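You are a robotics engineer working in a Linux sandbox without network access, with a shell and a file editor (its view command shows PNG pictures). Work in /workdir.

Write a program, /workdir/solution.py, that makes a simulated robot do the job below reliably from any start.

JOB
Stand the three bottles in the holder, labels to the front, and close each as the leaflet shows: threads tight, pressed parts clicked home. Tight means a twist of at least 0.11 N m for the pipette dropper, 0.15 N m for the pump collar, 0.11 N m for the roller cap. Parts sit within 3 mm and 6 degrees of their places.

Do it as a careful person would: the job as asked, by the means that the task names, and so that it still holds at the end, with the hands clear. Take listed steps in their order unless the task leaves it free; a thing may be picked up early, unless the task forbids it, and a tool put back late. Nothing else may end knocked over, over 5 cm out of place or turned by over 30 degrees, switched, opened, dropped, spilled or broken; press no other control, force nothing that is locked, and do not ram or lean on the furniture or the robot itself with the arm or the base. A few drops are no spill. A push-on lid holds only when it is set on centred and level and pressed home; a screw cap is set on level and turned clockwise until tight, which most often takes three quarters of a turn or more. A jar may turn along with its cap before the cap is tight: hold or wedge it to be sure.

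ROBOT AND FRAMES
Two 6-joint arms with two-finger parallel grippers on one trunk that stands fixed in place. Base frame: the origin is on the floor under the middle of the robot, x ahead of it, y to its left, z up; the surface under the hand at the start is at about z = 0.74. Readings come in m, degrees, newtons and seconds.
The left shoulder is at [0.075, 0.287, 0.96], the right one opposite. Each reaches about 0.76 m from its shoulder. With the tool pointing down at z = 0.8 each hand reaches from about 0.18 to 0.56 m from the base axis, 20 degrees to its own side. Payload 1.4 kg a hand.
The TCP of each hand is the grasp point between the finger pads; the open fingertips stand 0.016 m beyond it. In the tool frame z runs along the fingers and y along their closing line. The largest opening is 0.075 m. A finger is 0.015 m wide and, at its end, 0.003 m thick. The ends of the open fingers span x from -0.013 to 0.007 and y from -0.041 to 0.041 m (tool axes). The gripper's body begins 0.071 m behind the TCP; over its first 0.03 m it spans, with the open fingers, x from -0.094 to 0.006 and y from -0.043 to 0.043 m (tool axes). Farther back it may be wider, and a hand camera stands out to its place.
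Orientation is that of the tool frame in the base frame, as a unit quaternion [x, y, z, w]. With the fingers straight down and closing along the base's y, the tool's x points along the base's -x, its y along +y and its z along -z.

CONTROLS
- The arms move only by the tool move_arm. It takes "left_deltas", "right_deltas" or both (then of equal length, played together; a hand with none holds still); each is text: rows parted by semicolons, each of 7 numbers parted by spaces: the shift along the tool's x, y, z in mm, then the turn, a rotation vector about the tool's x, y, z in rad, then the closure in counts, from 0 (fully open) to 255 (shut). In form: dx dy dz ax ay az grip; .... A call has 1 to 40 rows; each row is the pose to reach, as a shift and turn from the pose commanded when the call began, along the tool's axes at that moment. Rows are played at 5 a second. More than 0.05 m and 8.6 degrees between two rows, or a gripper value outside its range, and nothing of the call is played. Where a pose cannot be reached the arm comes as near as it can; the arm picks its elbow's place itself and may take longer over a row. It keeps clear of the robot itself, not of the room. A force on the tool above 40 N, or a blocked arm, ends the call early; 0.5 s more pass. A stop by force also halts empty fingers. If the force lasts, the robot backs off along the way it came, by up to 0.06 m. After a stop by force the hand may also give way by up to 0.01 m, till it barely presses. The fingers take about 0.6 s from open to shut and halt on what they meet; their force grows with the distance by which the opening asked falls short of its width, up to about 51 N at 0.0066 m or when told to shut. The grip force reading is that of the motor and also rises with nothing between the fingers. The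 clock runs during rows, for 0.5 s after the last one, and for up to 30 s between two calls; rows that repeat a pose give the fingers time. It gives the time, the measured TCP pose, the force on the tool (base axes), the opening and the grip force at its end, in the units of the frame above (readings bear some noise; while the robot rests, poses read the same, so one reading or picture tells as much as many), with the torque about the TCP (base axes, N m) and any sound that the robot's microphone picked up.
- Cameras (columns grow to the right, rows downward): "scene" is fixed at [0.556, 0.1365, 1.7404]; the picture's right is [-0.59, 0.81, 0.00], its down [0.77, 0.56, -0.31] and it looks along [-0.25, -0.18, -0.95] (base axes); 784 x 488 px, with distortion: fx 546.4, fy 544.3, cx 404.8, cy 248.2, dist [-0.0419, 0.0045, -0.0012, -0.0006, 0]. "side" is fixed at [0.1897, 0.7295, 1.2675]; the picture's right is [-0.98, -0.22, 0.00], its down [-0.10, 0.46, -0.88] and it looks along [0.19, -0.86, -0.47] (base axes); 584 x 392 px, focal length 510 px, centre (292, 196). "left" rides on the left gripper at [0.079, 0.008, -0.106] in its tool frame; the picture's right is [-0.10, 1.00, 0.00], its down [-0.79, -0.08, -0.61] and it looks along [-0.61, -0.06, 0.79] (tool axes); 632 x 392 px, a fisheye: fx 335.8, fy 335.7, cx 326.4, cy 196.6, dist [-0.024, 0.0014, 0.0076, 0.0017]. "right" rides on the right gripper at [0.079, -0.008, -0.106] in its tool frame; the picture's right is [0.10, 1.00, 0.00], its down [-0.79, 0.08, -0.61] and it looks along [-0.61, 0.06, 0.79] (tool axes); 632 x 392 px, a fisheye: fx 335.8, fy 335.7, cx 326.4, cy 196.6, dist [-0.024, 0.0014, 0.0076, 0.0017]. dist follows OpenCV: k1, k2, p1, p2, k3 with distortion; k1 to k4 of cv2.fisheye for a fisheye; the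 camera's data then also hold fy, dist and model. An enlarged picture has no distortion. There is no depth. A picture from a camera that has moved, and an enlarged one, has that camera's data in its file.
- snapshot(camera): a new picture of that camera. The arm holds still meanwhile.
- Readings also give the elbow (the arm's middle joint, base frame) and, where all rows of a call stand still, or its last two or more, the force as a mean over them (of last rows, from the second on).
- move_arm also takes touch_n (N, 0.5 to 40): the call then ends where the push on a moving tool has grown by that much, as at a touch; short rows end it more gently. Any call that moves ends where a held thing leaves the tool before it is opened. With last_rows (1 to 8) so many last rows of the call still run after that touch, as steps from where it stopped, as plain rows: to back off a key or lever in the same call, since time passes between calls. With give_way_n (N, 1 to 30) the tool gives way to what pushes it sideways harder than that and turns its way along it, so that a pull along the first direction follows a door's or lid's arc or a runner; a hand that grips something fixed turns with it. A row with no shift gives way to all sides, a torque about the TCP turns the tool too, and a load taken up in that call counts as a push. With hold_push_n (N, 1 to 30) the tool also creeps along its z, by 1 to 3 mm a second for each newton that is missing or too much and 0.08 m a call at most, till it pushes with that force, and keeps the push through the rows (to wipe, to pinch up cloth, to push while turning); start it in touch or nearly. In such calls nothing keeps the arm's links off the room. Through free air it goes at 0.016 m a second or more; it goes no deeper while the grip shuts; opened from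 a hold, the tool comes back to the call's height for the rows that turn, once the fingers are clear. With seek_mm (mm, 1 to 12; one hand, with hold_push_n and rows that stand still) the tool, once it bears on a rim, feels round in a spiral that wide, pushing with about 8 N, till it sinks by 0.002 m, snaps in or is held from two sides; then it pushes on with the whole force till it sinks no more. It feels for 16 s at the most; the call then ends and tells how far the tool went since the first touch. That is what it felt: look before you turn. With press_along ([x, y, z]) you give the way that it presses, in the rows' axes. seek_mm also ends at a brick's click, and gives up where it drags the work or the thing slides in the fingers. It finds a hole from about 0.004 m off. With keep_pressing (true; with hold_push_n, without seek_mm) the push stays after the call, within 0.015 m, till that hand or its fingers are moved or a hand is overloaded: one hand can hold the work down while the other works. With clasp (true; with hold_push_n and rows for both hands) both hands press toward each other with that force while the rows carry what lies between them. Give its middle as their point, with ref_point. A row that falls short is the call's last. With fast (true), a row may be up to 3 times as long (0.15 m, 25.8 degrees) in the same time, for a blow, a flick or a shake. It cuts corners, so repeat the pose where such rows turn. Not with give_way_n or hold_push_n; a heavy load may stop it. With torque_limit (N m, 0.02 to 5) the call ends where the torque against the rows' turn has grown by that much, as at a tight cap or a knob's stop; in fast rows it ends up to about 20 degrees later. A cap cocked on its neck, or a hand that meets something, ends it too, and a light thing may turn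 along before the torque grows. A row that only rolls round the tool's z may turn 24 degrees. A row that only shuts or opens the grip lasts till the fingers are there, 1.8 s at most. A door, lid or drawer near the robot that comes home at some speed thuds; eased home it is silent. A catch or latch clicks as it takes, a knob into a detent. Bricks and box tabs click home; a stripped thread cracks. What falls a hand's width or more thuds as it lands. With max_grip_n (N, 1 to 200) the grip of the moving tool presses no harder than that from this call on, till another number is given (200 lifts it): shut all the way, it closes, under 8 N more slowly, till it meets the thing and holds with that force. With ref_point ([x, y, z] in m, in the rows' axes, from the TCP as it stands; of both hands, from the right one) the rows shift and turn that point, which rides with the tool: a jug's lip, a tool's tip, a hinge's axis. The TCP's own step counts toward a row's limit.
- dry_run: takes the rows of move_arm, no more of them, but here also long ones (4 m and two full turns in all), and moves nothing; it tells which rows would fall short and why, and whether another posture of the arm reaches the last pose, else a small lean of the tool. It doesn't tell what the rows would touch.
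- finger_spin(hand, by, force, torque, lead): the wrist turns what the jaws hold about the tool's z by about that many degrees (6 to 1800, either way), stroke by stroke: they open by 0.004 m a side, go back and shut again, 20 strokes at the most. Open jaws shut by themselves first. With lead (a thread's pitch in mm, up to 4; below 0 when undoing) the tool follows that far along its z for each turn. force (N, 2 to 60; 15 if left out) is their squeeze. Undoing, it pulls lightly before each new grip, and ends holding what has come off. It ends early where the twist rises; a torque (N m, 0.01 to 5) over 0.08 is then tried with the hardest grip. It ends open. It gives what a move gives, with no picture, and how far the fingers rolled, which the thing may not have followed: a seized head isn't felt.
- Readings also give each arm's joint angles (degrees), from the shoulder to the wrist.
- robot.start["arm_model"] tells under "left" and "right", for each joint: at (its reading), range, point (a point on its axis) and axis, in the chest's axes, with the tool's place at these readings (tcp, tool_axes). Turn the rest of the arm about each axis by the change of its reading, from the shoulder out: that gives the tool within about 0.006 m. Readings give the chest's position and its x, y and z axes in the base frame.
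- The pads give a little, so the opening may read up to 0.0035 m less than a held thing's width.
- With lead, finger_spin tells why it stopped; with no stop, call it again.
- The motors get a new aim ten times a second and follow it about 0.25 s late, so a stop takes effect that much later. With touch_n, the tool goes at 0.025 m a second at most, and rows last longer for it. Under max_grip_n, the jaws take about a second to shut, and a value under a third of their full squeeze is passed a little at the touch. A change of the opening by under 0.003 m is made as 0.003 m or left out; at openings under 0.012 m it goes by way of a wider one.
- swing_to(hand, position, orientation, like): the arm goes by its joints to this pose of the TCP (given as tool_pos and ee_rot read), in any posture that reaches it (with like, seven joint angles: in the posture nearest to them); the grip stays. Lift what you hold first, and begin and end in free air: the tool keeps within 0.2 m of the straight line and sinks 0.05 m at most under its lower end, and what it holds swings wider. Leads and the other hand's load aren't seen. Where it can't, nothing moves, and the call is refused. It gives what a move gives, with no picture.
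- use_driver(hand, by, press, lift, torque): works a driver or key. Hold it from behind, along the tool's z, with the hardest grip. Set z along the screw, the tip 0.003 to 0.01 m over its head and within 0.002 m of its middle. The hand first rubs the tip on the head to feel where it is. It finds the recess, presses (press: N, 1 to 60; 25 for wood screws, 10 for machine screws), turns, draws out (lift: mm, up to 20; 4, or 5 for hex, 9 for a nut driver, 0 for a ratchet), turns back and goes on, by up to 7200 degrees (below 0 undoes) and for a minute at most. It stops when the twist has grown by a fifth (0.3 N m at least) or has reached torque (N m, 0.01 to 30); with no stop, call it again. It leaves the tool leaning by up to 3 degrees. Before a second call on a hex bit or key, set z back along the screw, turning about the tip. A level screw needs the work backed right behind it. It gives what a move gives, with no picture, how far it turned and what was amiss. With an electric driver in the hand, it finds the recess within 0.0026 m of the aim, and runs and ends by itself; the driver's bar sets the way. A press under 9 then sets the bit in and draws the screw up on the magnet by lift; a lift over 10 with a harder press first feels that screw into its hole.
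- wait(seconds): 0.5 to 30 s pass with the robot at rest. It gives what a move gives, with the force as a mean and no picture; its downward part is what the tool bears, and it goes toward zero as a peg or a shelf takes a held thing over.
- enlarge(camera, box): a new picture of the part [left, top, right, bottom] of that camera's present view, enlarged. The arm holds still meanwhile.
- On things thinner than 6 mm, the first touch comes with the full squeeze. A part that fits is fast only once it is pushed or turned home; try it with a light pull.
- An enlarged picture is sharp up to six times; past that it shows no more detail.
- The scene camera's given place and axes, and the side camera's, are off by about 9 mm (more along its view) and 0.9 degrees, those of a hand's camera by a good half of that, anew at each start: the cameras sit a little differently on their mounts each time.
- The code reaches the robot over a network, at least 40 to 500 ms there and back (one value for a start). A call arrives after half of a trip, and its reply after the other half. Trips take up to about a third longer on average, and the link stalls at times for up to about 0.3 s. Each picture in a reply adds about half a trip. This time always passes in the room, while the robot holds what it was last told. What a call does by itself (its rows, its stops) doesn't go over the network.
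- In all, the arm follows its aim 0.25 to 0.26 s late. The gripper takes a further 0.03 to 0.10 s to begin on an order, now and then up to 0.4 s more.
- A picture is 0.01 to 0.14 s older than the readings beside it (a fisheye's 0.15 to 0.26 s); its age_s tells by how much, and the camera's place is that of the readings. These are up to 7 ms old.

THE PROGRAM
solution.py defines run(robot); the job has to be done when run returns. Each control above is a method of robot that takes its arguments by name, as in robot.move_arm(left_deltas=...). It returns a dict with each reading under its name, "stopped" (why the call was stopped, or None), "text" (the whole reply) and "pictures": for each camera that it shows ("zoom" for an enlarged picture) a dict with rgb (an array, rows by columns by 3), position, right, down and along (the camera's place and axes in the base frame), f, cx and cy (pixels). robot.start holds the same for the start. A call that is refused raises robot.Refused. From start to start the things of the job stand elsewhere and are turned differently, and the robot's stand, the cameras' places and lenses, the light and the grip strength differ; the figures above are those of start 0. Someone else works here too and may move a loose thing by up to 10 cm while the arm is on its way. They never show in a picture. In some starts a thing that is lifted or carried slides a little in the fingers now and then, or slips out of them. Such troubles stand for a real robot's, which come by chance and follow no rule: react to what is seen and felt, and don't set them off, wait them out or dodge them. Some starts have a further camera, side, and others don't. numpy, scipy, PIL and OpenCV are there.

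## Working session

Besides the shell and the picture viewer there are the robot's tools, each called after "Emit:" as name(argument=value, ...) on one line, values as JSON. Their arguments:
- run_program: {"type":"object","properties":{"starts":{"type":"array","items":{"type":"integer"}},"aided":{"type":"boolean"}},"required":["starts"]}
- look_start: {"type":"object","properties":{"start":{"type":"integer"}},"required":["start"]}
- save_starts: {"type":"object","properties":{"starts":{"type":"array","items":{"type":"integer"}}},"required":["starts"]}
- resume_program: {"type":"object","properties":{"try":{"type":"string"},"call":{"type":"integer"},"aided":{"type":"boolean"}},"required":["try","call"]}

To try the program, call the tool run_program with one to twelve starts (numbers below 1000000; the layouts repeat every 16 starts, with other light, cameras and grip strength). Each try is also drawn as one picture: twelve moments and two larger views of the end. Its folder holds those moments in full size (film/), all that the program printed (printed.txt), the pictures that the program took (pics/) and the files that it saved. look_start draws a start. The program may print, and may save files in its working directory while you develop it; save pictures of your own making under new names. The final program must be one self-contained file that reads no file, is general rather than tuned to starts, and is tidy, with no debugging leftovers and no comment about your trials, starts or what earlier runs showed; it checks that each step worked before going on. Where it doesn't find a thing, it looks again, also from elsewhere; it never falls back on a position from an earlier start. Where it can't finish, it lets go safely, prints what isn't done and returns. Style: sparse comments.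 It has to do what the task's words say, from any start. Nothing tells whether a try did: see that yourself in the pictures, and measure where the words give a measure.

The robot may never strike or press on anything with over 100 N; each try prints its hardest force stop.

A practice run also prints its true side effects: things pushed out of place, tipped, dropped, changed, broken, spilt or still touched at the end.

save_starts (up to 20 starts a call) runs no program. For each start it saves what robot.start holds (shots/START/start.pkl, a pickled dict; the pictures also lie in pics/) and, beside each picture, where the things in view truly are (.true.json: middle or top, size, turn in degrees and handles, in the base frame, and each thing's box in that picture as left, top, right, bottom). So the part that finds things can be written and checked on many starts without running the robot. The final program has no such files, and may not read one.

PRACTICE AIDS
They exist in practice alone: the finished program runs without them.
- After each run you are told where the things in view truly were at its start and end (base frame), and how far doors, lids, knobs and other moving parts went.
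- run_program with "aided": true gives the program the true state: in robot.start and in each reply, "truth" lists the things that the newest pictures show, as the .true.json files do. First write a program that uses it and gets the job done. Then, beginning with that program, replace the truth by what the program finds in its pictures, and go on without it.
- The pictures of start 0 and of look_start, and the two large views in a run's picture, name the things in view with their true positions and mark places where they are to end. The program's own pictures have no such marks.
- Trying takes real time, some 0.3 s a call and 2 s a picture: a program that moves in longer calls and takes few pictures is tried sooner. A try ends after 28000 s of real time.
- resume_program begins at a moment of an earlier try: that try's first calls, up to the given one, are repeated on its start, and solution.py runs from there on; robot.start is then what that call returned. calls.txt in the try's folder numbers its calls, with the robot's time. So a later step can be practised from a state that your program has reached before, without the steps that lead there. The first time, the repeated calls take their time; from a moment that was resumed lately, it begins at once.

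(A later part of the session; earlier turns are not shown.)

```bash
cd /workdir && cat src/c_vision.py src/d_belief.py src/f_arm.py
```

```text
# ---------------------------------------------------------------- seeing

RAY_STEPS = np.cumsum(0.4 * 1.075 ** np.arange(48))


class Fit:
    """A pose in the camera's frame, what the picture tells of it, and the share of its edges that were found."""

    def __init__(self, T, info, support, count):
        self.T, self.info, self.support, self.count = T, info, support, count


class View:
    """An undistorted picture. Poses that its methods take are in the camera's frame."""

    def __init__(self, picture):
        self.rgb = np.asarray(picture["rgb"], np.float32)
        self.f = float(picture["f"])
        self.centre = np.array([picture["cx"], picture["cy"]], float) - 0.5
        self.size = np.array(self.rgb.shape[1::-1])
        self.camera = camera_pose(picture)
        self.maps = {}
        soft = cv2.GaussianBlur(self.rgb, (0, 0), 1.0)
        self.soft = soft
        self.gx = cv2.Sobel(soft, cv2.CV_32F, 1, 0, scale=0.125)
        self.gy = cv2.Sobel(soft, cv2.CV_32F, 0, 1, scale=0.125)
        slope = np.sqrt((self.gx ** 2 + self.gy ** 2).sum(2))
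        self.grain = max(0.35, float(np.percentile(slope[::4, ::4], 40)))

    def project(self, P):
        return P[..., :2] / np.maximum(P[..., 2:], 1.0) * self.f + self.centre

    def rays(self, uv):
        uv = (np.asarray(uv, float) - self.centre) / self.f
        return np.concatenate([uv, np.ones_like(uv[..., :1])], -1)

    def on_level(self, uv, z):
        d = self.rays(uv) @ self.camera[:3, :3].T
        return self.camera[:3, 3] + d * (z - self.camera[2, 3]) / np.minimum(d[..., 2:], -1e-6)

    def shows(self, uv, border=4):
        return ((uv > border) & (uv < self.size - 1 - border)).all(-1)

    def sample(self, image, uv):
        uv = np.asarray(uv, np.float32)
        flat = uv.reshape(len(uv), -1, 2)
        got = cv2.remap(image, flat[..., 0], flat[..., 1], cv2.INTER_LINEAR, borderMode=cv2.BORDER_REPLICATE)
        return got.reshape(uv.shape[:-1] + image.shape[2:])

    def hidden(self, P, blockers):
        hit = np.zeros(len(P), bool)
        for solid, T in blockers:
            middle, radius = bounds(solid)
            near = (np.linalg.norm(np.cross(unit(P), apply(T, middle)), axis=1) < radius) & ~hit
            path = P[near, None] - unit(P[near])[:, None] * RAY_STEPS[:, None]
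            hit[near] = solid.inside(apply(inv(T), path)).any(1)
        return hit

    def visible_edges(self, solid, T, blockers=(), gap=5.0):
        P, t = solid.edges(inv(T)[:3, 3], gap * norm(T[:3, 3]) / self.f)
        Q = apply(T, P)
        keep = self.shows(self.project(Q)) & (Q[:, 2] > 20)
        keep &= np.linalg.norm(np.cross(unit(Q), t @ T[:3, :3].T), axis=1) > 0.25
        keep[keep] = ~self.hidden(Q[keep], [(solid, T), *blockers])
        return P[keep], t[keep]

    def outline(self, P, t, T):
        Q = apply(T, P)
        uv = self.project(Q)
        along = unit(self.project(Q + 0.05 * t @ T[:3, :3].T) - uv)
        return Q, uv, np.c_[-along[:, 1], along[:, 0]]

    def nearest_edges(self, uv, n, reach):
        """Along each normal: the offset of the likeliest edge, and how clear that edge is."""
        s = np.arange(-reach - 1, reach + 1.01, 0.5)
        at = uv[:, None] + s[:, None] * n[:, None]
        side = np.c_[n[:, 1], -n[:, 0]][:, None]
        gx = sum(self.sample(self.gx, at + k * side) for k in (-1.5, 0, 1.5)) / 3
        gy = sum(self.sample(self.gy, at + k * side) for k in (-1.5, 0, 1.5)) / 3
        nx, ny = n[:, 0, None, None], n[:, 1, None, None]
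        across = np.linalg.norm(gx * nx + gy * ny, axis=2)
        askew = np.linalg.norm(gy * nx - gx * ny, axis=2)
        a, b, c = across[:, :-4], across[:, 2:-2], across[:, 4:]
        peak = (b >= across[:, 1:-3]) & (b > across[:, 3:-1]) & (askew[:, 2:-2] < 0.5 * b)
        clear = np.where(peak, b ** 2 / (b ** 2 + (3 * self.grain) ** 2), 0)
        best = (clear * b ** 0.25 * np.exp(-0.7 * (s[2:-2] / reach) ** 2)).argmax(1)
        rows = np.arange(len(uv))
        a, b, c = a[rows, best], b[rows, best], c[rows, best]
        shift = np.clip(0.5 * (c - a) / np.maximum(2 * b - a - c, 1e-6), -0.6, 0.6)
        return s[2:-2][best] + shift, clear[rows, best]

    def refine(self, solid, T, prior, mean=None, blockers=(), reach=6.0, gap=4.0):
        """Moves the solid until its edges lie on those of the picture."""
        mean = T if mean is None else mean
        info, support, P = np.zeros((6, 6)), 0.0, ()
        for k, r in enumerate(np.r_[np.geomspace(reach, 2.0, 6), 2.0]):
            if k % 3 == 0:
                P, t = self.visible_edges(solid, T, blockers, gap)
            if len(P) < 8:
                return Fit(T, np.zeros((6, 6)), 0.0, 0)
            Q, uv, n = self.outline(P, t, T)
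            off, clear = self.nearest_edges(uv, n, r)
            g = np.c_[n, -(n * Q[:, :2]).sum(1) / Q[:, 2]] * self.f / Q[:, 2:] @ T[:3, :3]
            J = np.c_[g, np.cross(P, g)]
            pull, x = twist(inv(T) @ mean), np.zeros(6)
            for scale in (r / 2, r / 3, r / 4):
                w = clear / (1 + ((off - J @ x) / scale) ** 2) ** 2 * min(1.0, 40 / len(P)) / (0.15 * r) ** 2
                info = J.T @ (w[:, None] * J)
                x = np.linalg.solve(info + prior, J.T @ (w * off) + prior @ pull)
            T = T @ from_twist(x)
            support = float((clear * np.exp(-0.5 * ((off - J @ x) / 0.8) ** 2)).mean())
        self.last = (uv, n, off, clear)  #D
        return Fit(T, info, support, len(P))

    def edge_maps(self, slack):
        """For each of twelve directions: how clear an edge lies within slack pixels."""
        if slack not in self.maps:
            xx, xy, yy = (self.gx ** 2).sum(2), (self.gx * self.gy).sum(2), (self.gy ** 2).sum(2)
            total = xx + yy + 1e-6
            clear = total / (total + (4 * self.grain) ** 2 + 0.5 * cv2.GaussianBlur(total, (0, 0), 2.5))
            disc = cv2.getStructuringElement(cv2.MORPH_ELLIPSE, (2 * slack + 1,) * 2)
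            maps = []
            for a in np.arange(12) * np.pi / 12:
                c, s = np.float32(np.cos(a)), np.float32(np.sin(a))
                share = np.square(np.square(np.square((xx * c * c + 2 * xy * c * s + yy * s * s) / total)))
                m = cv2.GaussianBlur(cv2.dilate(clear * share, disc), (0, 0), 0.5 * slack + 0.3)
                m[[0, -1]] = m[:, [0, -1]] = 0.15
                maps.append(m)
            self.maps[slack] = np.array(maps)
        return self.maps[slack]

    def match(self, solid, T, shifts, slack, blockers=(), most=120):
        """How well the solid's edges agree with the picture for each of many shifts of it."""
        P, t = self.visible_edges(solid, T, blockers, 4.0)
        if len(P) < 8:
            return np.zeros(len(shifts))
        some = np.unique(np.linspace(0, len(P) - 1, most).astype(int))
        Q, _, n = self.outline(P[some], t[some], T)
        which = np.round(np.arctan2(n[:, 1], n[:, 0]) * 12 / np.pi).astype(int) % 12
        uv = np.clip(self.project(Q + shifts[:, None]) + 0.5, 0, self.size - 1).astype(int)
        return self.edge_maps(slack)[which, uv[..., 1], uv[..., 0]].mean(1)

    def search(self, solid, T, cov, blockers=(), tries=3):
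        """Fits the solid at the places that match best among those that the covariance allows."""
        middle, radius = bounds(solid)
        centre = apply(T, middle)
        ray, pixel = unit(centre), centre[2] / self.f
        side = unit(np.cross([0, 1, 0], ray))
        axes = np.array([side, np.cross(ray, side), ray])
        A = axes @ T[:3, :3] @ adjoint(pose(-middle))[:3]
        S = A @ cov @ A.T
        slope = np.linalg.solve(S[:2, :2], S[:2, 2])
        within = 3.5 * np.sqrt(np.diag(S)[:2]) + 2.0
        slack = int(np.clip(round(within.max() / pixel / 25), 1, 4))
        step = max(1.5 * slack * pixel, within.max() / 30)
        deep = step * norm(centre) / radius
        grid = np.stack(np.meshgrid(*(np.arange(-int(w / s), int(w / s) + 1) * s for w, s in (
            (within[0], step), (within[1], step), (3 * np.sqrt(S[2, 2] - slope @ S[:2, 2]), deep)))), -1)
        grid[..., 2] += grid[..., :2] @ slope
        shifts = grid.reshape(-1, 3) @ axes
        score = self.match(solid, T, shifts, slack, blockers).reshape(grid.shape[:3])
        tops = np.flatnonzero((score == ndimage.maximum_filter(score, 3)) & (score >= 0.85 * score.max()))
        tops = tops[np.argsort(-score.ravel()[tops])[:tries]]
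        prior = np.linalg.inv(2 * cov)
        fits = [self.refine(solid, shifted(T, shifts[i]), prior, T, blockers, 4.0 + slack) for i in tops]
        return max(fits, key=lambda fit: fit.support)


def camera_pose(picture):
    axes = np.array([picture["right"], picture["down"], picture["along"]], float).T
    return pose(np.array(picture["position"], float) * 1000, Rotation.from_matrix(axes).as_matrix())
# ---------------------------------------------------------------- keeping track

def doubt(xy, z, tilt, yaw):
    """The covariance of a pose in its own frame, from millimetres and degrees."""
    return np.diag(np.array([xy, xy, z, tilt * DEG, tilt * DEG, yaw * DEG]) ** 2)


class Belief:
    """One Kalman filter over the poses of the arms, their cameras and the things."""

    def __init__(self):
        self.frames = []
        self.cov = np.zeros((0, 0))
        self.room = Frame(self, None, np.eye(4), np.zeros((6, 6)))

    def add(self, frame, cov):
        self.frames.append(frame)
        self.cov = block_diag(self.cov, cov)
        return slice(len(self.cov) - len(cov), len(self.cov))

    def relative(self, a, b):
        """The pose of b in a, its derivative by the state, and its covariance."""
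        T = b.pose()
        H = adjoint(inv(T)) @ (b.jacobian() - a.jacobian())
        return inv(a.pose()) @ T, H, H @ self.cov @ H.T

    def update(self, H, info, pull):
        gain = self.cov @ H.T @ np.linalg.inv(np.eye(len(H)) + info @ H @ self.cov @ H.T)
        self.cov = self.cov - gain @ info @ H @ self.cov
        self.cov = (self.cov + self.cov.T) / 2
        step = gain @ pull
        for frame in self.frames:
            frame.correct(step[frame.at])

    def assume(self, H, residual, sigma):
        info = np.diag(1 / np.square(sigma))
        self.update(H, info, info @ residual)


class Frame:
    """An uncertain pose that rides on a parent."""

    def __init__(self, belief, parent, local, cov):
        self.belief, self.parent, self.local = belief, parent, local
        self.at = belief.add(self, cov)

    def pose(self):
        return self.local if self.parent is None else self.parent.pose() @ self.local

    def place(self):
        return self.pose()[:3, 3]

    def jacobian(self):
        J = np.zeros((6, len(self.belief.cov))) if self.parent is None else self.parent.jacobian()
        J[:, self.at] += adjoint(self.pose())
        return J

    def correct(self, step):
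        self.local = self.local @ from_twist(step)

    def loosen(self, cov):
        self.belief.cov[self.at, self.at] += cov

    def put(self, parent, local, cov):
        self.parent, self.local = parent, local
        self.belief.cov[self.at] = self.belief.cov[:, self.at] = 0
        self.loosen(cov)

    def attach(self, parent):
        """Changes the parent and keeps all that is known."""
        self.local, H, _ = self.belief.relative(parent, self)
        self.parent = parent
        A = np.eye(len(self.belief.cov))
        A[self.at] = H
        self.belief.cov = A @ self.belief.cov @ A.T


class Size:
    """By what share something looks bigger than its solid. One picture can't tell that from its being nearer."""

    def __init__(self, belief, sigma):
        self.share = 0.0
        self.at = belief.add(self, np.array([[sigma ** 2]]))

    def correct(self, step):
        self.share += step[0]


class Joints(Frame):
    """An arm's end. Each joint is read off by a lasting error and by one that wanders as the arm moves."""

    LASTING = np.array([1.2, 1.2, 1.2, 2.0, 2.0, 2.0]) * DEG
    WANDERING = np.array([0.13, 0.12, 0.12, 0.3, 0.45, 0.3]) * DEG

    def __init__(self, belief, chain, q):
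        self.chain, self.q, self.errors = chain, q, np.zeros(12)
        self.foot = Frame(belief, belief.room, pose(chain.base), doubt(2, 3, 0.3, 0.3))
        super().__init__(belief, self.foot, None, np.diag(np.r_[self.LASTING, self.WANDERING] ** 2))

    def origin(self):
        return self.foot.pose() @ pose(-self.chain.base)

    def offsets(self):
        return self.errors[:6] + self.errors[6:]

    def pose(self):
        return self.origin() @ self.chain.fk(self.q + self.offsets())

    def jacobian(self):
        _, points, axes = self.chain.frames(self.q + self.offsets())
        J = self.foot.jacobian()
        J[:, self.at] = np.tile(adjoint(self.origin()) @ np.c_[np.cross(points, axes), axes].T, 2)
        return J

    def correct(self, step):
        self.errors = self.errors + step

    def moved_to(self, q, jolt=0.0):
        keep = np.exp(-norm(q - self.q) / 0.7 - np.abs(q - self.q) / (8 * DEG) - jolt)
        loose, cov = slice(self.at.start + 6, self.at.stop), self.belief.cov
        cov[loose] *= keep[:, None]
        cov[:, loose] *= keep
        cov[loose, loose] += np.diag((1 - keep ** 2) * self.WANDERING ** 2)
        self.errors[6:] *= keep
        self.q = q


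def measure(view, camera, frame, solid, blockers=(), least=0.5):
    """Looks for the solid where the frame is thought to be and, if it is there, corrects the belief."""
    belief = frame.belief
    T, H, _ = belief.relative(camera, frame)
    H[:3, frame.size.at] += inv(T)[:3, 3:]
    T[:3, 3] /= 1 + frame.size.share
    cov = H @ belief.cov @ H.T + doubt(0.1, 0.1, 0.1, 0.1)
    middle, radius = bounds(solid)
    centre = apply(T, middle)
    if centre[2] < 30 or not view.shows(view.project(centre), -radius * view.f / centre[2] / 2):
        return None
    fit = view.search(solid, T, cov, blockers)
    ray, pixel = unit(centre) @ T[:3, :3], centre[2] / view.f
    floor = doubt(0.2 * pixel, 0.2 * pixel, *[np.hypot(0.25 * pixel / radius / DEG, 0.08)] * 2)
    floor[:3, :3] += np.outer(ray, ray) * (norm(centre) * (0.25 * pixel / radius + 0.0008)) ** 2
    A, prior = adjoint(pose(middle)), np.linalg.inv(cov)
    soften = np.linalg.inv(np.eye(6) + fit.info @ A @ floor @ A.T)
    info, pull = soften @ fit.info, soften @ (fit.info + prior / 2) @ twist(inv(T) @ fit.T)
    step = np.linalg.solve(prior + info, pull)
    surprise = np.sqrt(step @ prior @ step)
    good = fit.support >= least and fit.count >= 15 and surprise < 7
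    dbg('  fit', getattr(frame, 'name', 'fingers'), 'ok' if good else 'NO', 'sup %.2f n %d surprise %.1f' % (fit.support, fit.count, surprise), np.r_[step[:3], step[3:] / DEG], 'size %.2f%%' % (100 * frame.size.share))  #D
    DBG['draw'].append((solid, fit.T, good, blockers))  #D
    if not good:
        return None
    belief.update(H, info, pull)
    return fit
# ---------------------------------------------------------------- the arms

# Half the width of each joint's dead band, and each joint's stiffness in N mm per radian.
FRICTION = np.array([0.35, 1.2, 1.0, 0.8, 0.6, 0.65]) * DEG
STIFFNESS = np.array([80.0, 80.0, 80.0, 10.0, 10.0, 10.0]) * 1000
LEAD = np.array([0.35, 1.45, 0.95, 1.0, 0.7, 0.65]) * DEG
SHOULDER_ONLY = np.eye(6)[1]
WIDEST = 75.0


class Arm:
    """One arm. Its moves are lists of joint angles, as read; the belief says where those truly put the hand."""

    def __init__(self, cell, side, start):
        self.cell, self.side = cell, side
        self.chain = Chain(start["arm_model"][side], np.array(start["chest position"]))
        self.lens = start["pictures"][side]
        self.joints = Joints(cell.belief, self.chain, self.angles(start))
        self.mount = inv(self.chain.fk(self.q)) @ camera_pose(self.lens)
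        self.tool = Frame(cell.belief, self.joints, np.eye(4), doubt(0.5, 0.7, 0.3, 0.3))
        self.tool.size = Size(cell.belief, 0.004)
        self.camera = Frame(cell.belief, self.tool, self.mount, doubt(4.5, 6.5, 0.7, 0.7))
        self.width = start[side + "_width"] * 1000
        self.opening = WIDEST
        self.aim = None
        self.sag = np.array([0, 0.2, 0.2, 0, 0, 0]) * DEG
        self.drift = {False: np.zeros(6), True: np.zeros(6)}
        self.held = None

    @property
    def q(self):
        return self.joints.q

    def angles(self, reply):
        """The joint readings, sharpened by the tool's reading."""
        q = self.chain.joints(reply[self.side + "_joint angles"])
        T, J = self.chain.fk(q), self.chain.jacobian(q)
        R = Rotation.from_quat(reply[self.side + "_ee_rot"]).as_matrix()
        off = np.r_[np.array(reply[self.side + "_tool_pos"]) * 1000 - T[:3, 3], rotvec(R @ T[:3, :3].T)]
        JW = J.T / np.repeat([0.07, 0.0008], 3) ** 2
        return q + np.linalg.solve(JW @ J + np.eye(6) / (0.035 * DEG) ** 2, JW @ off)

    def note(self, reply):
        q = self.angles(reply)
        self.joints.moved_to(q, 0.03 * (np.abs(q - self.q).max() > 0.2 * DEG))
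        self.width = reply[self.side + "_width"] * 1000
        self.force = np.array(reply[self.side + "_force"], float)
        self.torque = np.array(reply[self.side + "_wrist_torque"], float)

    def solve(self, T):
        """The joint readings at which the tool is truly at T."""
        q = self.chain.ik(inv(self.joints.origin()) @ T @ inv(self.tool.local))
        return None if q is None else q - self.joints.offsets()

    def tool_at(self, q):
        return self.joints.origin() @ self.chain.fk(q + self.joints.offsets()) @ self.tool.local

    def swing(self, q):
        T = self.chain.fk(q)
        self.cell.call("swing_to", hand=self.side, position=list(T[:3, 3] / 1000),
                       orientation=list(Rotation.from_matrix(T[:3, :3]).as_quat()))
        self.aim = q

    def play(self, aims, openings=None, **options):
        """Sends the motors through the aims, a row each, with more rows where a step is too long."""
        if self.aim is None:
            self.swing(self.q)
        rows, last = [], self.aim
        for q, opening in zip(aims, openings or [self.opening] * len(aims)):
            step = twist(inv(self.chain.fk(last)) @ self.chain.fk(q))
            n = int(max(norm(step[:3]) / 47, norm(step[3:]) / (8.2 * DEG)) / (3 if options.get("fast") else 1)) + 1
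            rows += [(last + (q - last) * (i + 1) / n, opening) for i in range(n)]
            last = q
        for first in range(0, len(rows), 40):
            back, text = inv(self.chain.fk(self.aim)), []
            for q, self.opening in rows[first:first + 40]:
                closure = round(255 * (1 - self.opening / WIDEST))
                text.append("%.3f %.3f %.3f %.6f %.6f %.6f %d" % (*twist(back @ self.chain.fk(q)), closure))
            self.aim = q
            reply = self.cell.call("move_arm", **{self.side + "_deltas": "; ".join(text)}, **options)
            dump('move', (self.side, np.array([r[0] for r in rows[first:first + 40]]), self.q, self.force, self.torque, self.width, options, reply['stopped']))  #D
            if reply["stopped"]:
                self.aim = None
                break
        return reply

    def led(self, path):
        """Aims that run ahead of each moving joint by its friction."""
        at, aim, aims = self.q, self.q, []
        for q in path:
            moves = np.abs(q - at) > 0.15 * DEG
            aim = np.where(moves, q + LEAD * np.sign(q - at), aim)
            at = np.where(moves, q, at)
            aims.append(aim - self.sag)
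        return aims

    def follow(self, path, **options):
        aims = self.led(path)
        if aims:
            self.play(aims + aims[-1:], **options)

    def settle(self, q, whole):
        """Rocks the wrist, or the whole arm, about q less and less, so that the joints stop amid their dead bands."""
        rocking = FRICTION * [0, whole, -whole, -1, 1, 0]
        sizes = np.linspace(3.8, 1.3, 20) if whole else np.linspace(3.0, 1.05, 14)
        middle = q - self.sag - self.drift[whole]
        self.play([middle + size * (-1) ** i * rocking for i, size in enumerate([*sizes, 0, 0])], fast=True)
        self.joints.moved_to(self.q, 0.4 * (rocking != 0))
        self.drift[whole] += 0.6 * np.clip(self.q - q, -0.7 * DEG, 0.7 * DEG) * (rocking != 0)
        dbg('  settle', whole, (self.q - q) / DEG)  #D

    def nudged(self, point, target, free):
        """Joint angles that bring a point of the tool to the target, or to its height, by some joints only."""
        q = self.q.copy()
        for _ in range(4):
            at = apply(self.tool_at(q), point)
            J = np.array([apply(self.tool_at(q + 1e-4 * np.eye(6)[j]), point) - at for j in free]).T / 1e-4
            q[free] += np.linalg.lstsq(J[-len(free):], (target - at)[-len(free):], rcond=0.02)[0]
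        return q

    def steps(self, a, b, step):
        """Joint angles evenly between two postures."""
        x = twist(inv(self.chain.fk(a)) @ self.chain.fk(b))
        n = int(max(norm(x[:3]) / step, norm(x[3:]) / (7.5 * DEG)) + 0.9)
        return [a + (b - a) * (i + 1) / n for i in range(n)]

    def line(self, T, step=12.0, start=None):
        """Joint angles along the straight way to T."""
        A = self.tool.pose() if start is None else start
        x = twist(inv(A) @ T)
        n = int(max(norm(x[:3]) / step, norm(x[3:]) / (6 * DEG))) + 1
        path = [self.solve(between(A, T, (i + 1) / n)) for i in range(n)]
        if any(q is None for q in path):
            raise Failed("the %s arm can't reach" % self.side)
        return path

    def load(self, q, force, torque=(0, 0, 0)):
        """How far the aims have to lie beyond q for the tool to push so."""
        return self.chain.jacobian(q).T @ np.r_[force, 1000 * np.asarray(torque, float)] / STIFFNESS

    def picture(self, point, span):
        """An enlarged picture that is about span wide at the point."""
        x, y, z = apply(inv(self.camera.pose()), point)
        size = np.array(self.lens["rgb"].shape[1::-1])
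        angle = np.arctan2(np.hypot(x, y), z)
        bent = angle * (1 + np.polyval([*self.lens["dist"][::-1], 0], angle ** 2))
        middle = self.lens["f"] * bent * unit([x, y]) + [self.lens["cx"], self.lens["cy"]]
        share = np.clip(2 * self.lens["f"] * np.arctan(span / 2 / norm([x, y, z])) / size[0], 1 / 6, 0.75)
        half = size * share / 2
        middle = np.clip(middle, half, size - half)
        reply = self.cell.call("enlarge", camera=self.side, box=[int(v) for v in (*(middle - half), *(middle + half))])
        view = View(reply["pictures"]["zoom"])
        q = self.chain.ik(view.camera @ inv(self.mount))
        if q is not None and np.abs(q - self.q).max() < 1.5 * DEG:
            self.joints.moved_to(q)
        view.camera = self.camera.pose()
        return view
```

```bash
cd /workdir && cat src/g_plan.py src/h_cell.py src/j_hands.py src/k_job.py
```

```text
# ---------------------------------------------------------------- planning

TIP = 15.8
SPINS = np.arange(36) * 10 * DEG
LEANS = np.array([-24, -17, -9, 0, 8, 15, 22, 28, 34, 40, 46]) * DEG

# The hand as boxes (x from, x to, y from, y to, z from, z to), with y to either side; the fingers' y counts from the pad.
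FINGER_BOXES = np.array([[-9, 6, 0, 3.5, 11, TIP], [-14, 6, 0, 4.5, 6, 11], [-23, 6, 0, 6.5, -4, 6],
                         [-32, 6, 0, 9, -14, -4], [-48, 7, 0, 16, -30, -14], [-70, 8, 0, 26, -55, -30]], float)
BODY_BOXES = np.array([[-100, 12, 0, 62, -135, -52], [-92, 4, 0, 48, -240, -135],
                       [60, 112, 0, 30, -142, -90], [0, 70, 0, 22, -150, -105]], float)
CORNERS = np.array([[x, y, z] for x in (0, 1) for y in (2, 3) for z in (4, 5)])


def stands(T):
    return abs(T[2, 2]) > 0.7


class Hold:
    """How a part is held: the fingertips' height on it when it stands, the place on its axis when it lies,
    its width there, the squeeze, the play in height, and the span of a picture that shows it well."""

    def __init__(self, height, waist, width, squeeze, play, span):
        self.height, self.waist, self.width, self.squeeze = height, waist, width, squeeze
        self.play, self.span = play, span
        self.opening = width + 13

    def point(self, T):
        return apply(T, [0, 0, self.height]) if stands(T) else apply(T, [0, 0, self.waist]) - 4 * UP

    def tool(self, T, spin, lean):
        heading = bearing(T[:3, 0] if stands(T) else T[:3, 2]) + spin
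        return tool_pose(self.point(T), heading, lean) @ pose([-np.clip(8 * lean, -3, 3), 0, -TIP])


class Room:
    """What a hand has to keep clear of."""

    def __init__(self, things, without=()):
        skins = [apply(t.pose(), t.skin) for t in things if t.known and t not in without]
        self.points = np.vstack(skins + [np.zeros((1, 3))])
        self.groups = [apply(t.pose(), t.solid.hull()) for t in things if t.known and not isinstance(t.parent.parent, Joints)]
        self.nearest_back = min([g[:, 0].max() for g in self.groups if np.ptp(g[:, :2], axis=0).max() > 110] + [700])

    def back(self, p):
        """The leaflet leans back from somewhere behind the things."""
        near = [g[:, 0].max() for g in self.groups if norm(g.mean(0)[:2] - p[:2]) < 150]
        return max(near + [self.nearest_back]) + 25

    def clearance(self, T, opening):
        boxes = np.vstack([FINGER_BOXES + np.array([0, 0, 1, 1, 0, 0]) * opening / 2, BODY_BOXES])
        P = apply(inv(T), self.points[self.points[:, 2] > T[2, 3] - 140])
        P[:, 1] = np.abs(P[:, 1])
        P = P[(P[:, 1] < 80) & (np.abs(P[:, 0]) < 130) & (P[:, 2] < 36), None]
        outside = np.maximum(boxes[:, ::2] - P, P - boxes[:, 1::2])
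        gaps = np.linalg.norm(np.maximum(outside, 0), axis=2) + np.minimum(outside.max(2), 0)
        corners = boxes[:, CORNERS]
        corners = apply(T, np.concatenate([corners, corners * [1, -1, 1]], 1))
        floor = min(corners[:4, :, 2].min() - TABLE + 2, corners[4:, :, 2].min() - TABLE - 9)
        wall = (self.back(T[:3, 3]) + 0.36 * (corners[..., 2] - TABLE) - corners[..., 0]).min()
        return min(gaps.min(initial=20), floor, wall)


def strain(arm, T):
    """What it costs the arm to take a pose; without end if it can't."""
    q = arm.solve(T)
    room = -1 if q is None else arm.chain.room(q) / DEG
    return np.inf if room < 3 else 0.1 * max(0, 13 - room) + 0.25 * q[5] ** 2 + 0.3 * q[4] ** 2


def posture_cost(arm, room, T, opening, lift):
    cost = max(strain(arm, T), strain(arm, raised(T, lift)))
    if np.isfinite(cost):
        gap = room.clearance(T, opening)
        cost += np.inf if gap < 0.5 else 0.06 * max(0, 9 - gap) ** 2
    return cost


def spin_costs(arm, room, T, hold, lean, lift, spins=SPINS):
    return np.array([posture_cost(arm, room, hold.tool(T, spin, lean), hold.opening, lift) for spin in spins])


def lean_cost(lean):
    return ((lean - 12 * DEG) / (17 * DEG)) ** 2


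def turn_costs(arm, room, seat, hold, part_in_tool, turns=SPINS):
    """What it costs to bring a part to its seat, for each turn about its axis. Held from the side, it goes in part way."""
    rise = 0 if stands(part_in_tool) else max(0, seat.entry - 26)
    return np.array([posture_cost(arm, room, seat.pose() @ pose([0, 0, rise], rot_z(turn)) @ inv(part_in_tool),
                                  hold.opening, seat.clear + 22 - rise) for turn in turns])


def plan_carry(cell, part, hold, seat, lift):
    """The arm, spin and lean to take a part with, and where to put it down if it can't go to its seat that way."""
    room, T = cell.room(part), part.pose()
    usable = np.arange(36) if stands(T) else np.array([0, 18])
    ways = [(arm, lean) for arm in cell.arms for lean in LEANS if lean > -0.2 or not stands(T)]
    here, there = np.full((2, len(ways), 36), np.inf)
    for i, (arm, lean) in enumerate(ways):
        here[i, usable] = spin_costs(arm, room, T, hold, lean, lift, SPINS[usable]) + lean_cost(lean) / 2
        for s in [0] if stands(T) else usable:
            costs = turn_costs(arm, room, seat, hold, inv(hold.tool(T, SPINS[s], lean)) @ T) + lean_cost(lean) / 2
            there[i, usable if stands(T) else s] = costs if seat.keyed else costs.min()
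    direct = here + there
    best = (direct.min(), *np.unravel_index(direct.argmin(), direct.shape), None)
    dbg('PLAN direct', part.name, best[0], 'here', here.min(), 'there', there.min())  #D
    others = cKDTree(room.points)
    for spot in [hold.point(T), *cell.spots] if best[0] > 3 + here.min() + there.min() else ():
        placed = shifted(T, [*(spot - hold.point(T))[:2], 0])
        turns = [turned(placed, a * UP, hold.point(placed)) for a in SPINS]
        free = [others.query(apply(turn, part.skin[::5]))[0].min() > 9 for turn in turns]
        if not any(free):
            continue
        middle = np.array([spin_costs(arm, room, placed, hold, lean, lift) + lean_cost(lean) / 2
                           if np.isfinite(min(a.min(), b.min())) else np.full(36, np.inf)
                           for (arm, lean), a, b in zip(ways, here, there)])
        for k in np.flatnonzero(free):
            first, second = (ends + np.roll(middle, -k, 1) for ends in (here, there))
            cost = first.min() + second.min() + 3
            if cost < best[0]:
                best = (cost, *np.unravel_index(first.argmin(), first.shape), turns[k])
    cost, way, s, via = best
    if not np.isfinite(cost):
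        raise Failed("no arm can take the %s to its place" % part.name)
    dbg('PLAN', part.name, cost, ways[way][0].side, 'lean', ways[way][1] / DEG, 'spin', SPINS[s] / DEG, 'via', via is not None and via[:3, 3])  #D
    return ways[way][0], SPINS[s], ways[way][1], via


def plan_strokes(cell, part, hold):
    """The arm, the lean, the first spin and the sweep that turn a closure farthest at little strain."""
    room, best = cell.room(part), (np.inf,)
    for arm in cell.arms:
        for lean in LEANS[LEANS >= 0]:
            costs = spin_costs(arm, room, part.pose(), hold, lean, 30)
            for n in range(5, 20):
                cost = np.max([np.roll(costs, k) for k in range(n)], 0) + lean_cost(lean) + 40 / n
                if cost.min() < best[0]:
                    best = cost.min(), arm, lean, SPINS[cost.argmin()], (n - 1) * SPINS[1]
    if len(best) == 1:
        raise Failed("no arm can turn the %s" % part.name)
    dbg('STROKES', part.name, best[0], best[1].side, np.array(best[2:]) / DEG)  #D
    return best[1:]
# ---------------------------------------------------------------- the cell

class Cell:
    """The robot and what is known of the things before it."""

    def __init__(self, robot):
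        self.robot = robot
        self.belief = Belief()
        self.arms = [Arm(self, side, robot.start) for side in ("left", "right")]
        self.things = {name: Thing(self.belief, name) for name in SHAPES}
        self.clicked = False

    def call(self, name, **arguments):
        reply = getattr(self.robot, name)(**arguments)
        if reply.get("clock") is not None:
            for arm in self.arms:
                arm.note(reply)
        self.clicked |= any(word in reply["text"] for word in ("snap", "click"))
        return reply

    def room(self, *without):
        return Room(self.things.values(), without)

    def blockers(self, arm, but=None):
        back = inv(arm.camera.pose())
        things = [(t.solid, back @ t.pose()) for t in self.things.values() if t.known and t is not but]
        return things + [(Fingers(arm.width, 0.6), inv(arm.camera.local))]

    def see(self, view, arm, thing, least=0.45):
        return measure(view, arm.camera, thing, thing.solid, self.blockers(arm, thing), least)

    def look(self, arm, point, span, *things):
        view = arm.picture(point, span)
        return [self.see(view, arm, thing) for thing in things]

    def lowest(self, arm, q):
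        T = arm.tool_at(q)
        corners = np.vstack([FINGER_BOXES, BODY_BOXES])[:, CORNERS].reshape(-1, 3)
        points = [corners, corners * [1, -1, 1]] + ([apply(arm.held.local, arm.held.solid.hull())] if arm.held else [])
        return apply(T, np.vstack(points))[:, 2].min()

    def lifted(self, arm, q, level, straight):
        """The posture raised until all of the hand is above the level: straight up where the arm reaches."""
        rise = level - self.lowest(arm, q)
        higher = arm.solve(raised(arm.tool_at(q), rise)) if straight and rise > 0 else None
        if higher is not None and arm.chain.room(higher) > 0:
            return higher
        for _ in range(60):
            if self.lowest(arm, q) >= level:
                break
            q = q - DEG * SHOULDER_ONLY
        return q

    def travel(self, arm, goal, opening=None):
        """Goes up, across above all things, and down to the goal."""
        tops = [apply(t.pose(), t.solid.hull())[:, 2].max() for t in self.things.values() if t.known and t is not arm.held]
        level = max(tops + [TABLE + 87]) + 14
        start, end = self.lifted(arm, arm.q, level, True), self.lifted(arm, goal, level, True)
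        across = [self.lifted(arm, q, level - 2, False) for q in arm.steps(start, end, 34)]
        up, down = arm.steps(arm.q, start, 24), arm.steps(end, goal, 20)
        aims = arm.led(up + across + down + [goal])
        arm.play(aims, [arm.opening] * len(up) + [opening or arm.opening] * (len(aims) - len(up)))

    def park(self, arm):
        q = np.array([np.sign(arm.chain.base[1]) * 32, 0, 8, -98, 0, 0]) * DEG
        if np.abs(arm.q - q).max() > 4 * DEG:
            self.travel(arm, q)

    def make_way(self, arm):
        self.park(self.arms[arm is self.arms[0]])
# ---------------------------------------------------------------- handling

class Seat:
    """Where a part goes on its base. Heights count from the seated part: the one at which it is clear of the base,
    the one at which it first meets it, and that of the lip that meets. A keyed part has to be turned the right way."""

    def __init__(self, base, place, clear, entry, lip=0.0, keyed=False):
        self.base, self.local, self.keyed = base, place, keyed
        self.clear, self.entry, self.lip = clear, entry, lip

    def pose(self):
        return self.base.pose() @ self.local

    def mouth(self):
        return apply(self.pose(), [0, 0, self.entry + self.lip])

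    def offset(self, part):
        """Where the part's lip is, seen from where it is to be."""
        return apply(inv(self.pose()) @ part.pose(), [0, 0, self.lip]) - [0, 0, self.lip]

    def assume_height(self, part, height, sigma):
        T, H, _ = part.belief.relative(self.base, part)
        H = T[2:3, :3] @ adjoint(pose([0, 0, -self.lip]))[:3] @ H
        part.belief.assume(H, [height - self.offset(part)[2]], [sigma])


def close_in(cell, arm, part, hold, spin, lean, slack=2.3):
    """Brings the open fingers round the part."""
    def goal():
        return hold.tool(part.pose(), spin, lean)

    def middle():
        return apply(part.pose(), [0, 0, hold.height])

    for _ in range(4):
        pad = apply(inv(goal()), middle())
        miss = apply(inv(arm.tool.pose()), middle()) - pad
        drop = (apply(arm.tool.pose(), pad) - middle())[2]
        dbg(' close in', miss, drop)  #D
        if norm(miss) > 8:
            arm.follow(arm.line(goal(), 10))
        elif abs(drop) < hold.play and np.abs(miss[:2]).max() < slack:
            return
        arm.settle(arm.nudged(pad, middle(), [1, 3, 4]), True)
        cell.look(arm, middle(), hold.span, part)


def grip(arm, squeeze):
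    arm.play([arm.q - arm.sag] * 3, [0] * 3, max_grip_n=squeeze)


def let_go(arm, opening):
    arm.play([arm.q - arm.sag] * 3, [arm.opening, opening, opening])


def reach_for(cell, arm, part, hold, spin, lean):
    cell.make_way(arm)
    over = arm.solve(hold.tool(part.pose(), spin, lean))
    top = apply(part.pose(), part.solid.hull())[:, 2].max()
    cell.travel(arm, cell.lifted(arm, over, top + 16, True), hold.opening)
    if not cell.look(arm, apply(part.pose(), [0, 0, hold.height]), 1.5 * hold.span, part)[0]:
        raise Failed("the %s isn't where it was" % part.name)
    close_in(cell, arm, part, hold, spin, lean)


def pick(cell, arm, part, hold, spin, lean, lift):
    reach_for(cell, arm, part, hold, spin, lean)
    grip(arm, hold.squeeze)
    dbg(' gripped', arm.width)  #D
    if abs(arm.width + 1 - hold.width) > 4:
        raise Failed("the fingers missed the %s" % part.name)
    part.attach(arm.tool)
    arm.held = part
    about = adjoint(pose([0, 0, hold.height + 3]))
    part.loosen(about @ doubt(1.0, 0.5, 1.5, 1.5) @ about.T)
    _, H, _ = cell.belief.relative(arm.tool, part)
    across = (part.local[:3, :3] @ adjoint(pose([0, 0, -hold.height - 3]))[:3] @ H)[1:2]
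    cell.belief.assume(across, -apply(part.local, [0, 0, hold.height + 3])[1:2], [0.3])
    arm.follow(arm.line(raised(arm.tool.pose(), lift), 10))
    if not cell.look(arm, apply(part.pose(), bounds(part.solid)[0]), hold.span, part)[0]:
        raise Failed("the %s isn't in the hand" % part.name)


def tool_over(arm, seat, turn, rise):
    return seat.pose() @ pose([0, 0, rise], rot_z(turn)) @ inv(arm.held.local)


def line_up(cell, arm, seat, turn, span):
    """Holds the part over its seat so that the shoulder alone can swing it in."""
    part = arm.held
    gap = max(11, seat.clear - seat.entry + 6)
    meeting = arm.solve(tool_over(arm, seat, turn, seat.entry))
    hover = meeting - SHOULDER_ONLY * gap / norm((part.place() - arm.chain.base)[:2])
    arm.follow(arm.line(arm.tool_at(hover), 8))
    for attempt in range(5):
        if attempt or seat.offset(part)[2] < seat.entry + gap - 6:
            lip = apply(part.local, [0, 0, seat.lip])
            q = arm.nudged(lip, seat.mouth(), [1, 3, 4])
            low = seat.offset(part)[2] < seat.entry + gap - 6
            q[1] = q[1] + hover[1] - meeting[1] if low else arm.q[1]
            arm.settle(q, bool(low))
        cell.look(arm, seat.mouth() + gap / 2 * UP, span, part, seat.base)
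        lip = apply(part.local, [0, 0, seat.lip])
        miss = apply(arm.tool_at(arm.nudged(lip, seat.mouth(), [1])), lip) - seat.mouth()
        dbg(' line up', miss, 'gap', seat.offset(part)[2] - seat.entry, 'tilt', rotvec(inv(seat.pose() @ pose(R=rot_z(turn))) @ part.pose()) / DEG, TRUTH(part.name), TRUTH(seat.base.name))  #D
        if norm(miss) < 0.3 + 0.08 * attempt:
            break


def swing_in(arm, seat, depth):
    """Lowers the part by the shoulder while friction holds the other joints."""
    held = arm.q - arm.sag
    lip = apply(arm.held.local, [0, 0, seat.lip])
    fall = arm.nudged(lip, seat.mouth() - depth * UP, [1])[1] - arm.q[1]
    rows = 4 + int(fall / (0.8 * DEG))
    arm.play([held + SHOULDER_ONLY * x for x in np.linspace(LEAD[1], LEAD[1] + 0.2 * DEG + fall, rows)])
    dbg(' swung in', seat.offset(arm.held), 'entry', seat.entry, arm.force, 'lag', (arm.aim - arm.q) / DEG)  #D


def set_in(cell, arm, seat, turn, span):
    """Gets the part into the mouth of its seat. Where it lands on the rim, that tells how far off it is."""
    part = arm.held
    for _ in range(4):
        line_up(cell, arm, seat, turn, span)
        swing_in(arm, seat, 7)
        cell.look(arm, seat.mouth(), span, part, seat.base)
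        dbg(' seen', seat.offset(part), TRUTH(part.name), TRUTH(seat.base.name))  #D
        if seat.offset(part)[2] < seat.entry - 3:
            return
        seat.assume_height(part, seat.entry - 0.3, 0.5)
        dbg(' resting', seat.offset(part), 'size %.2f%%' % (100 * part.size.share))  #D
        if seat.snug and norm(seat.offset(part)[:2]) < 0.8:
            return
    raise Failed("the %s doesn't go in" % part.name)


def bear_down(arm, sink, force, rows=4):
    """Goes straight down by some way and then pushes."""
    path = arm.line(raised(arm.tool.pose(), -max(sink, 0.1)), 5)
    goal = path[-1]
    aims = arm.led(path) if sink > 4 else []
    aims += [goal - arm.sag + arm.load(goal, [0, 0, -f]) for f in np.linspace(4, force, rows)]
    arm.play(aims)
    return goal


def press(cell, arm, sink, most):
    """Pushes harder and harder until there is a click."""
    cell.clicked = False
    goal = bear_down(arm, sink, 8)
    for force in np.arange(12, most + 1, 5):
        if cell.clicked:
            break
        arm.play([goal - arm.sag + arm.load(goal, [0, 0, -force])] * 2)
        dbg(' press', force, arm.force, arm.tool.place() - arm.tool_at(goal)[:3, 3], cell.clicked)  #D
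    arm.play([(arm.aim + goal) / 2, goal - arm.sag])
    return cell.clicked


def leave(cell, arm, seat, hold):
    part = arm.held
    part.attach(seat.base)
    let_go(arm, hold.opening)
    arm.held = None
    part.loosen(doubt(0.5, 1.0, 1.0, 1.0))
    withdraw(cell, arm, part, hold)


def withdraw(cell, arm, part, hold):
    top = apply(part.pose(), part.solid.hull())[:, 2].max()
    arm.follow(arm.steps(arm.q, cell.lifted(arm, arm.q, top + 10, True), 10))
    cell.look(arm, apply(part.pose(), [0, 0, hold.height]), 1.3 * hold.span, part.parent, part)
    dbg(' left', part.name, part.local[:3, 3], rotvec(part.local) / DEG, TRUTH(part.name))  #D


def bring(cell, arm, seat, turn):
    cell.travel(arm, arm.solve(tool_over(arm, seat, turn, seat.clear + 22)))
    holder = cell.things["holder"]
    cell.look(arm, seat.mouth(), 170, holder, *[seat.base] * (seat.base is not holder))


def turn_by(arm, part, angle):
    """Turns the held closure clockwise along its thread with a light push, and reads the twist that this takes."""
    start, axis = arm.tool.pose(), part.place()
    angles = np.linspace(0, angle, int(angle / (13 * DEG)) + 2)[1:]
    path = [arm.solve(raised(turned(start, -a * UP, axis), -a * THREAD)) for a in angles]
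    aims = [aim + arm.load(q, [0, 0, -3]) for aim, q in zip(arm.led(path), path)]
    arm.play(aims + aims[-1:], fast=True)
    dbg('  turn %.0f' % (rotvec(arm.tool.pose() @ inv(start))[2] / DEG), 'dz %.1f' % (arm.tool.place()[2] - start[2, 3]), arm.force, arm.torque, arm.width, TRUTH(part.name))  #D
    return arm.torque[2]


def screw(cell, part, hold, seat, tight):
    """Screws a closure down stroke by stroke. The grip is so light that it slips before the thread can strip."""
    arm, lean, spin, sweep = plan_strokes(cell, part, hold)
    reach_for(cell, arm, part, hold, spin, lean)
    free, squeeze, bias = np.inf, hold.squeeze, np.zeros(6)
    for stroke in range(int(7 * np.pi / sweep)):
        grip(arm, squeeze)
        pieces, done = 1 if seat.offset(part)[2] > 1.3 + sweep * THREAD else int(sweep / (55 * DEG)) + 1, 0.0
        for _ in range(pieces):
            torque = turn_by(arm, part, sweep / pieces)
            free, done = min(free, torque), done + sweep / pieces
            if torque - free > 0.09:
                break
        twist_seen = torque - free
        for _ in range(5 * (twist_seen > 0.09)):
            if twist_seen > tight:
                break
            twist_seen = turn_by(arm, part, 4 * DEG) - free
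        let_go(arm, hold.opening)
        if twist_seen > tight:
            break
        part.local = raised(part.local, -done * THREAD)
        part.loosen(doubt(0.3, 0.7, 0.7, 0))
        path = [arm.solve(hold.tool(part.pose(), spin - a, lean)) for a in np.linspace(done, 0, int(done / (20 * DEG)) + 2)[1:]]
        arm.play([aim + bias for aim in arm.led(path + path[-1:])], fast=True)
        dbg(' back', (arm.q - path[-1]) / DEG)  #D
        bias -= 0.7 * (arm.q - path[-1])
        cell.look(arm, apply(part.pose(), [0, 0, hold.height]), 1.3 * hold.span, part.parent, part)
        dbg(' height', part.local[:3, 3], TRUTH(part.name))  #D
        close_in(cell, arm, part, hold, spin, lean, 4.0)
    withdraw(cell, arm, part, hold)
# ---------------------------------------------------------------- the job

BOTTLES = {"brown bottle": -POCKET_PITCH, "green bottle": 0.0, "blue bottle": POCKET_PITCH}
HOLDS = {
    "brown bottle": Hold(66, 45, 18, 35, 2.0, 120),
    "green bottle": Hold(66, 45, 20, 35, 2.0, 120),
    "blue bottle": Hold(66, 45, 16, 35, 2.0, 120),
    "wiper": Hold(9.4, 11, 17, 35, 0.8, 50),
    "dropper": Hold(58, 62, 25, 24, 2.0, 100),
    "pump": Hold(5, 8, 13, 25, 1.5, 75),
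    "collar": Hold(4.5, 8, 26, 26, 1.8, 60),
    "button": Hold(5, 8, 14, 35, 1.5, 50),
    "cover": Hold(33, 35, 33, 30, 3.0, 85),
    "ball": Hold(10, 13, 15, 35, 1.0, 50),
    "cap": Hold(17, 22, 24, 24, 3.5, 70),
}
# The bottle, the height of the seated part on it, and the seat's clear, entry and lip heights.
SEATS = {
    "wiper": ("brown bottle", 66.0, 8.2, 8.2, 0),
    "dropper": ("brown bottle", 11.4, 68, 68, 0),
    "pump": ("green bottle", 74.0, 58, 58, -58),
    "collar": ("green bottle", 65.5, 30, 11, 6),
    "button": ("green bottle", 89.0, 6.2, 6.2, 0),
    "cover": ("green bottle", 62.3, 41, 17.5, 0),
    "ball": ("blue bottle", 66.0, 8.2, 8.2, 0),
    "cap": ("blue bottle", 62.7, 25.5, 18, 0),
}


def seat_of(cell, name):
    if name in BOTTLES:
        depth = HOLDER_TOP - POCKET_FLOOR
        return Seat(cell.things["holder"], pose([BOTTLES[name], 0, POCKET_FLOOR]), depth, depth, keyed=True)
    bottle, height, *rest = SEATS[name]
    return Seat(cell.things[bottle], pose([0, 0, height]), *rest)


def put_on(cell, name, force):
    part, hold, seat = cell.things[name], HOLDS[name], seat_of(cell, name)
    lift = 66 if name == "pump" else 15
    _, arm, lean, spin, turn = best_carry(cell, part, hold, seat, lift, name in BOTTLES)
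    pick(cell, arm, part, hold, spin, lean, lift)
    MARK('held ' + name)  #D
    bring(cell, arm, seat, turn)
    set_in(cell, arm, seat, turn, 1.3 * hold.span)
    MARK('in ' + name)  #D
    if force:
        press(cell, arm, seat.offset(part)[2], force)
    else:
        bear_down(arm, seat.offset(part)[2], 4, 2)
    dbg(' down', seat.offset(part), arm.force, TRUTH(name), TRUTH(seat.base.name))  #D
    leave(cell, arm, seat, hold)
    if name in BOTTLES and seat.offset(part)[2] < 3:
        seat.assume_height(part, 0, 0.1)
        dbg(' seated', seat.offset(part), 'size %.2f%%' % (100 * part.size.share))  #D
    dbg(' true', TRUTH(name), TRUTH(seat.base.name))  #D


def survey(cell):
    holder = cell.things["holder"]
    for arm in cell.arms:
        cell.park(arm)
        view = arm.picture(apply(arm.tool.pose(), [0, 0, -15]), 200)
        measure(view, arm.camera, arm.tool, Fingers(arm.width))
    for arm in cell.arms:
        cell.make_way(arm)
        way = holder.place() - arm.chain.base
        for turn, lean in ((-0.6, 0), (0.3, 15)):
            p = arm.chain.base * [1, 1, 0] + unit(way[:2] @ np.eye(2, 3)) * min(norm(way[:2]) - 40, 420) + 930 * UP
            cell.travel(arm, arm.solve(tool_pose(p, bearing(way) + turn * np.sign(way[1]), lean * DEG)))
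            cell.look(arm, holder.place(), 280, holder)
```

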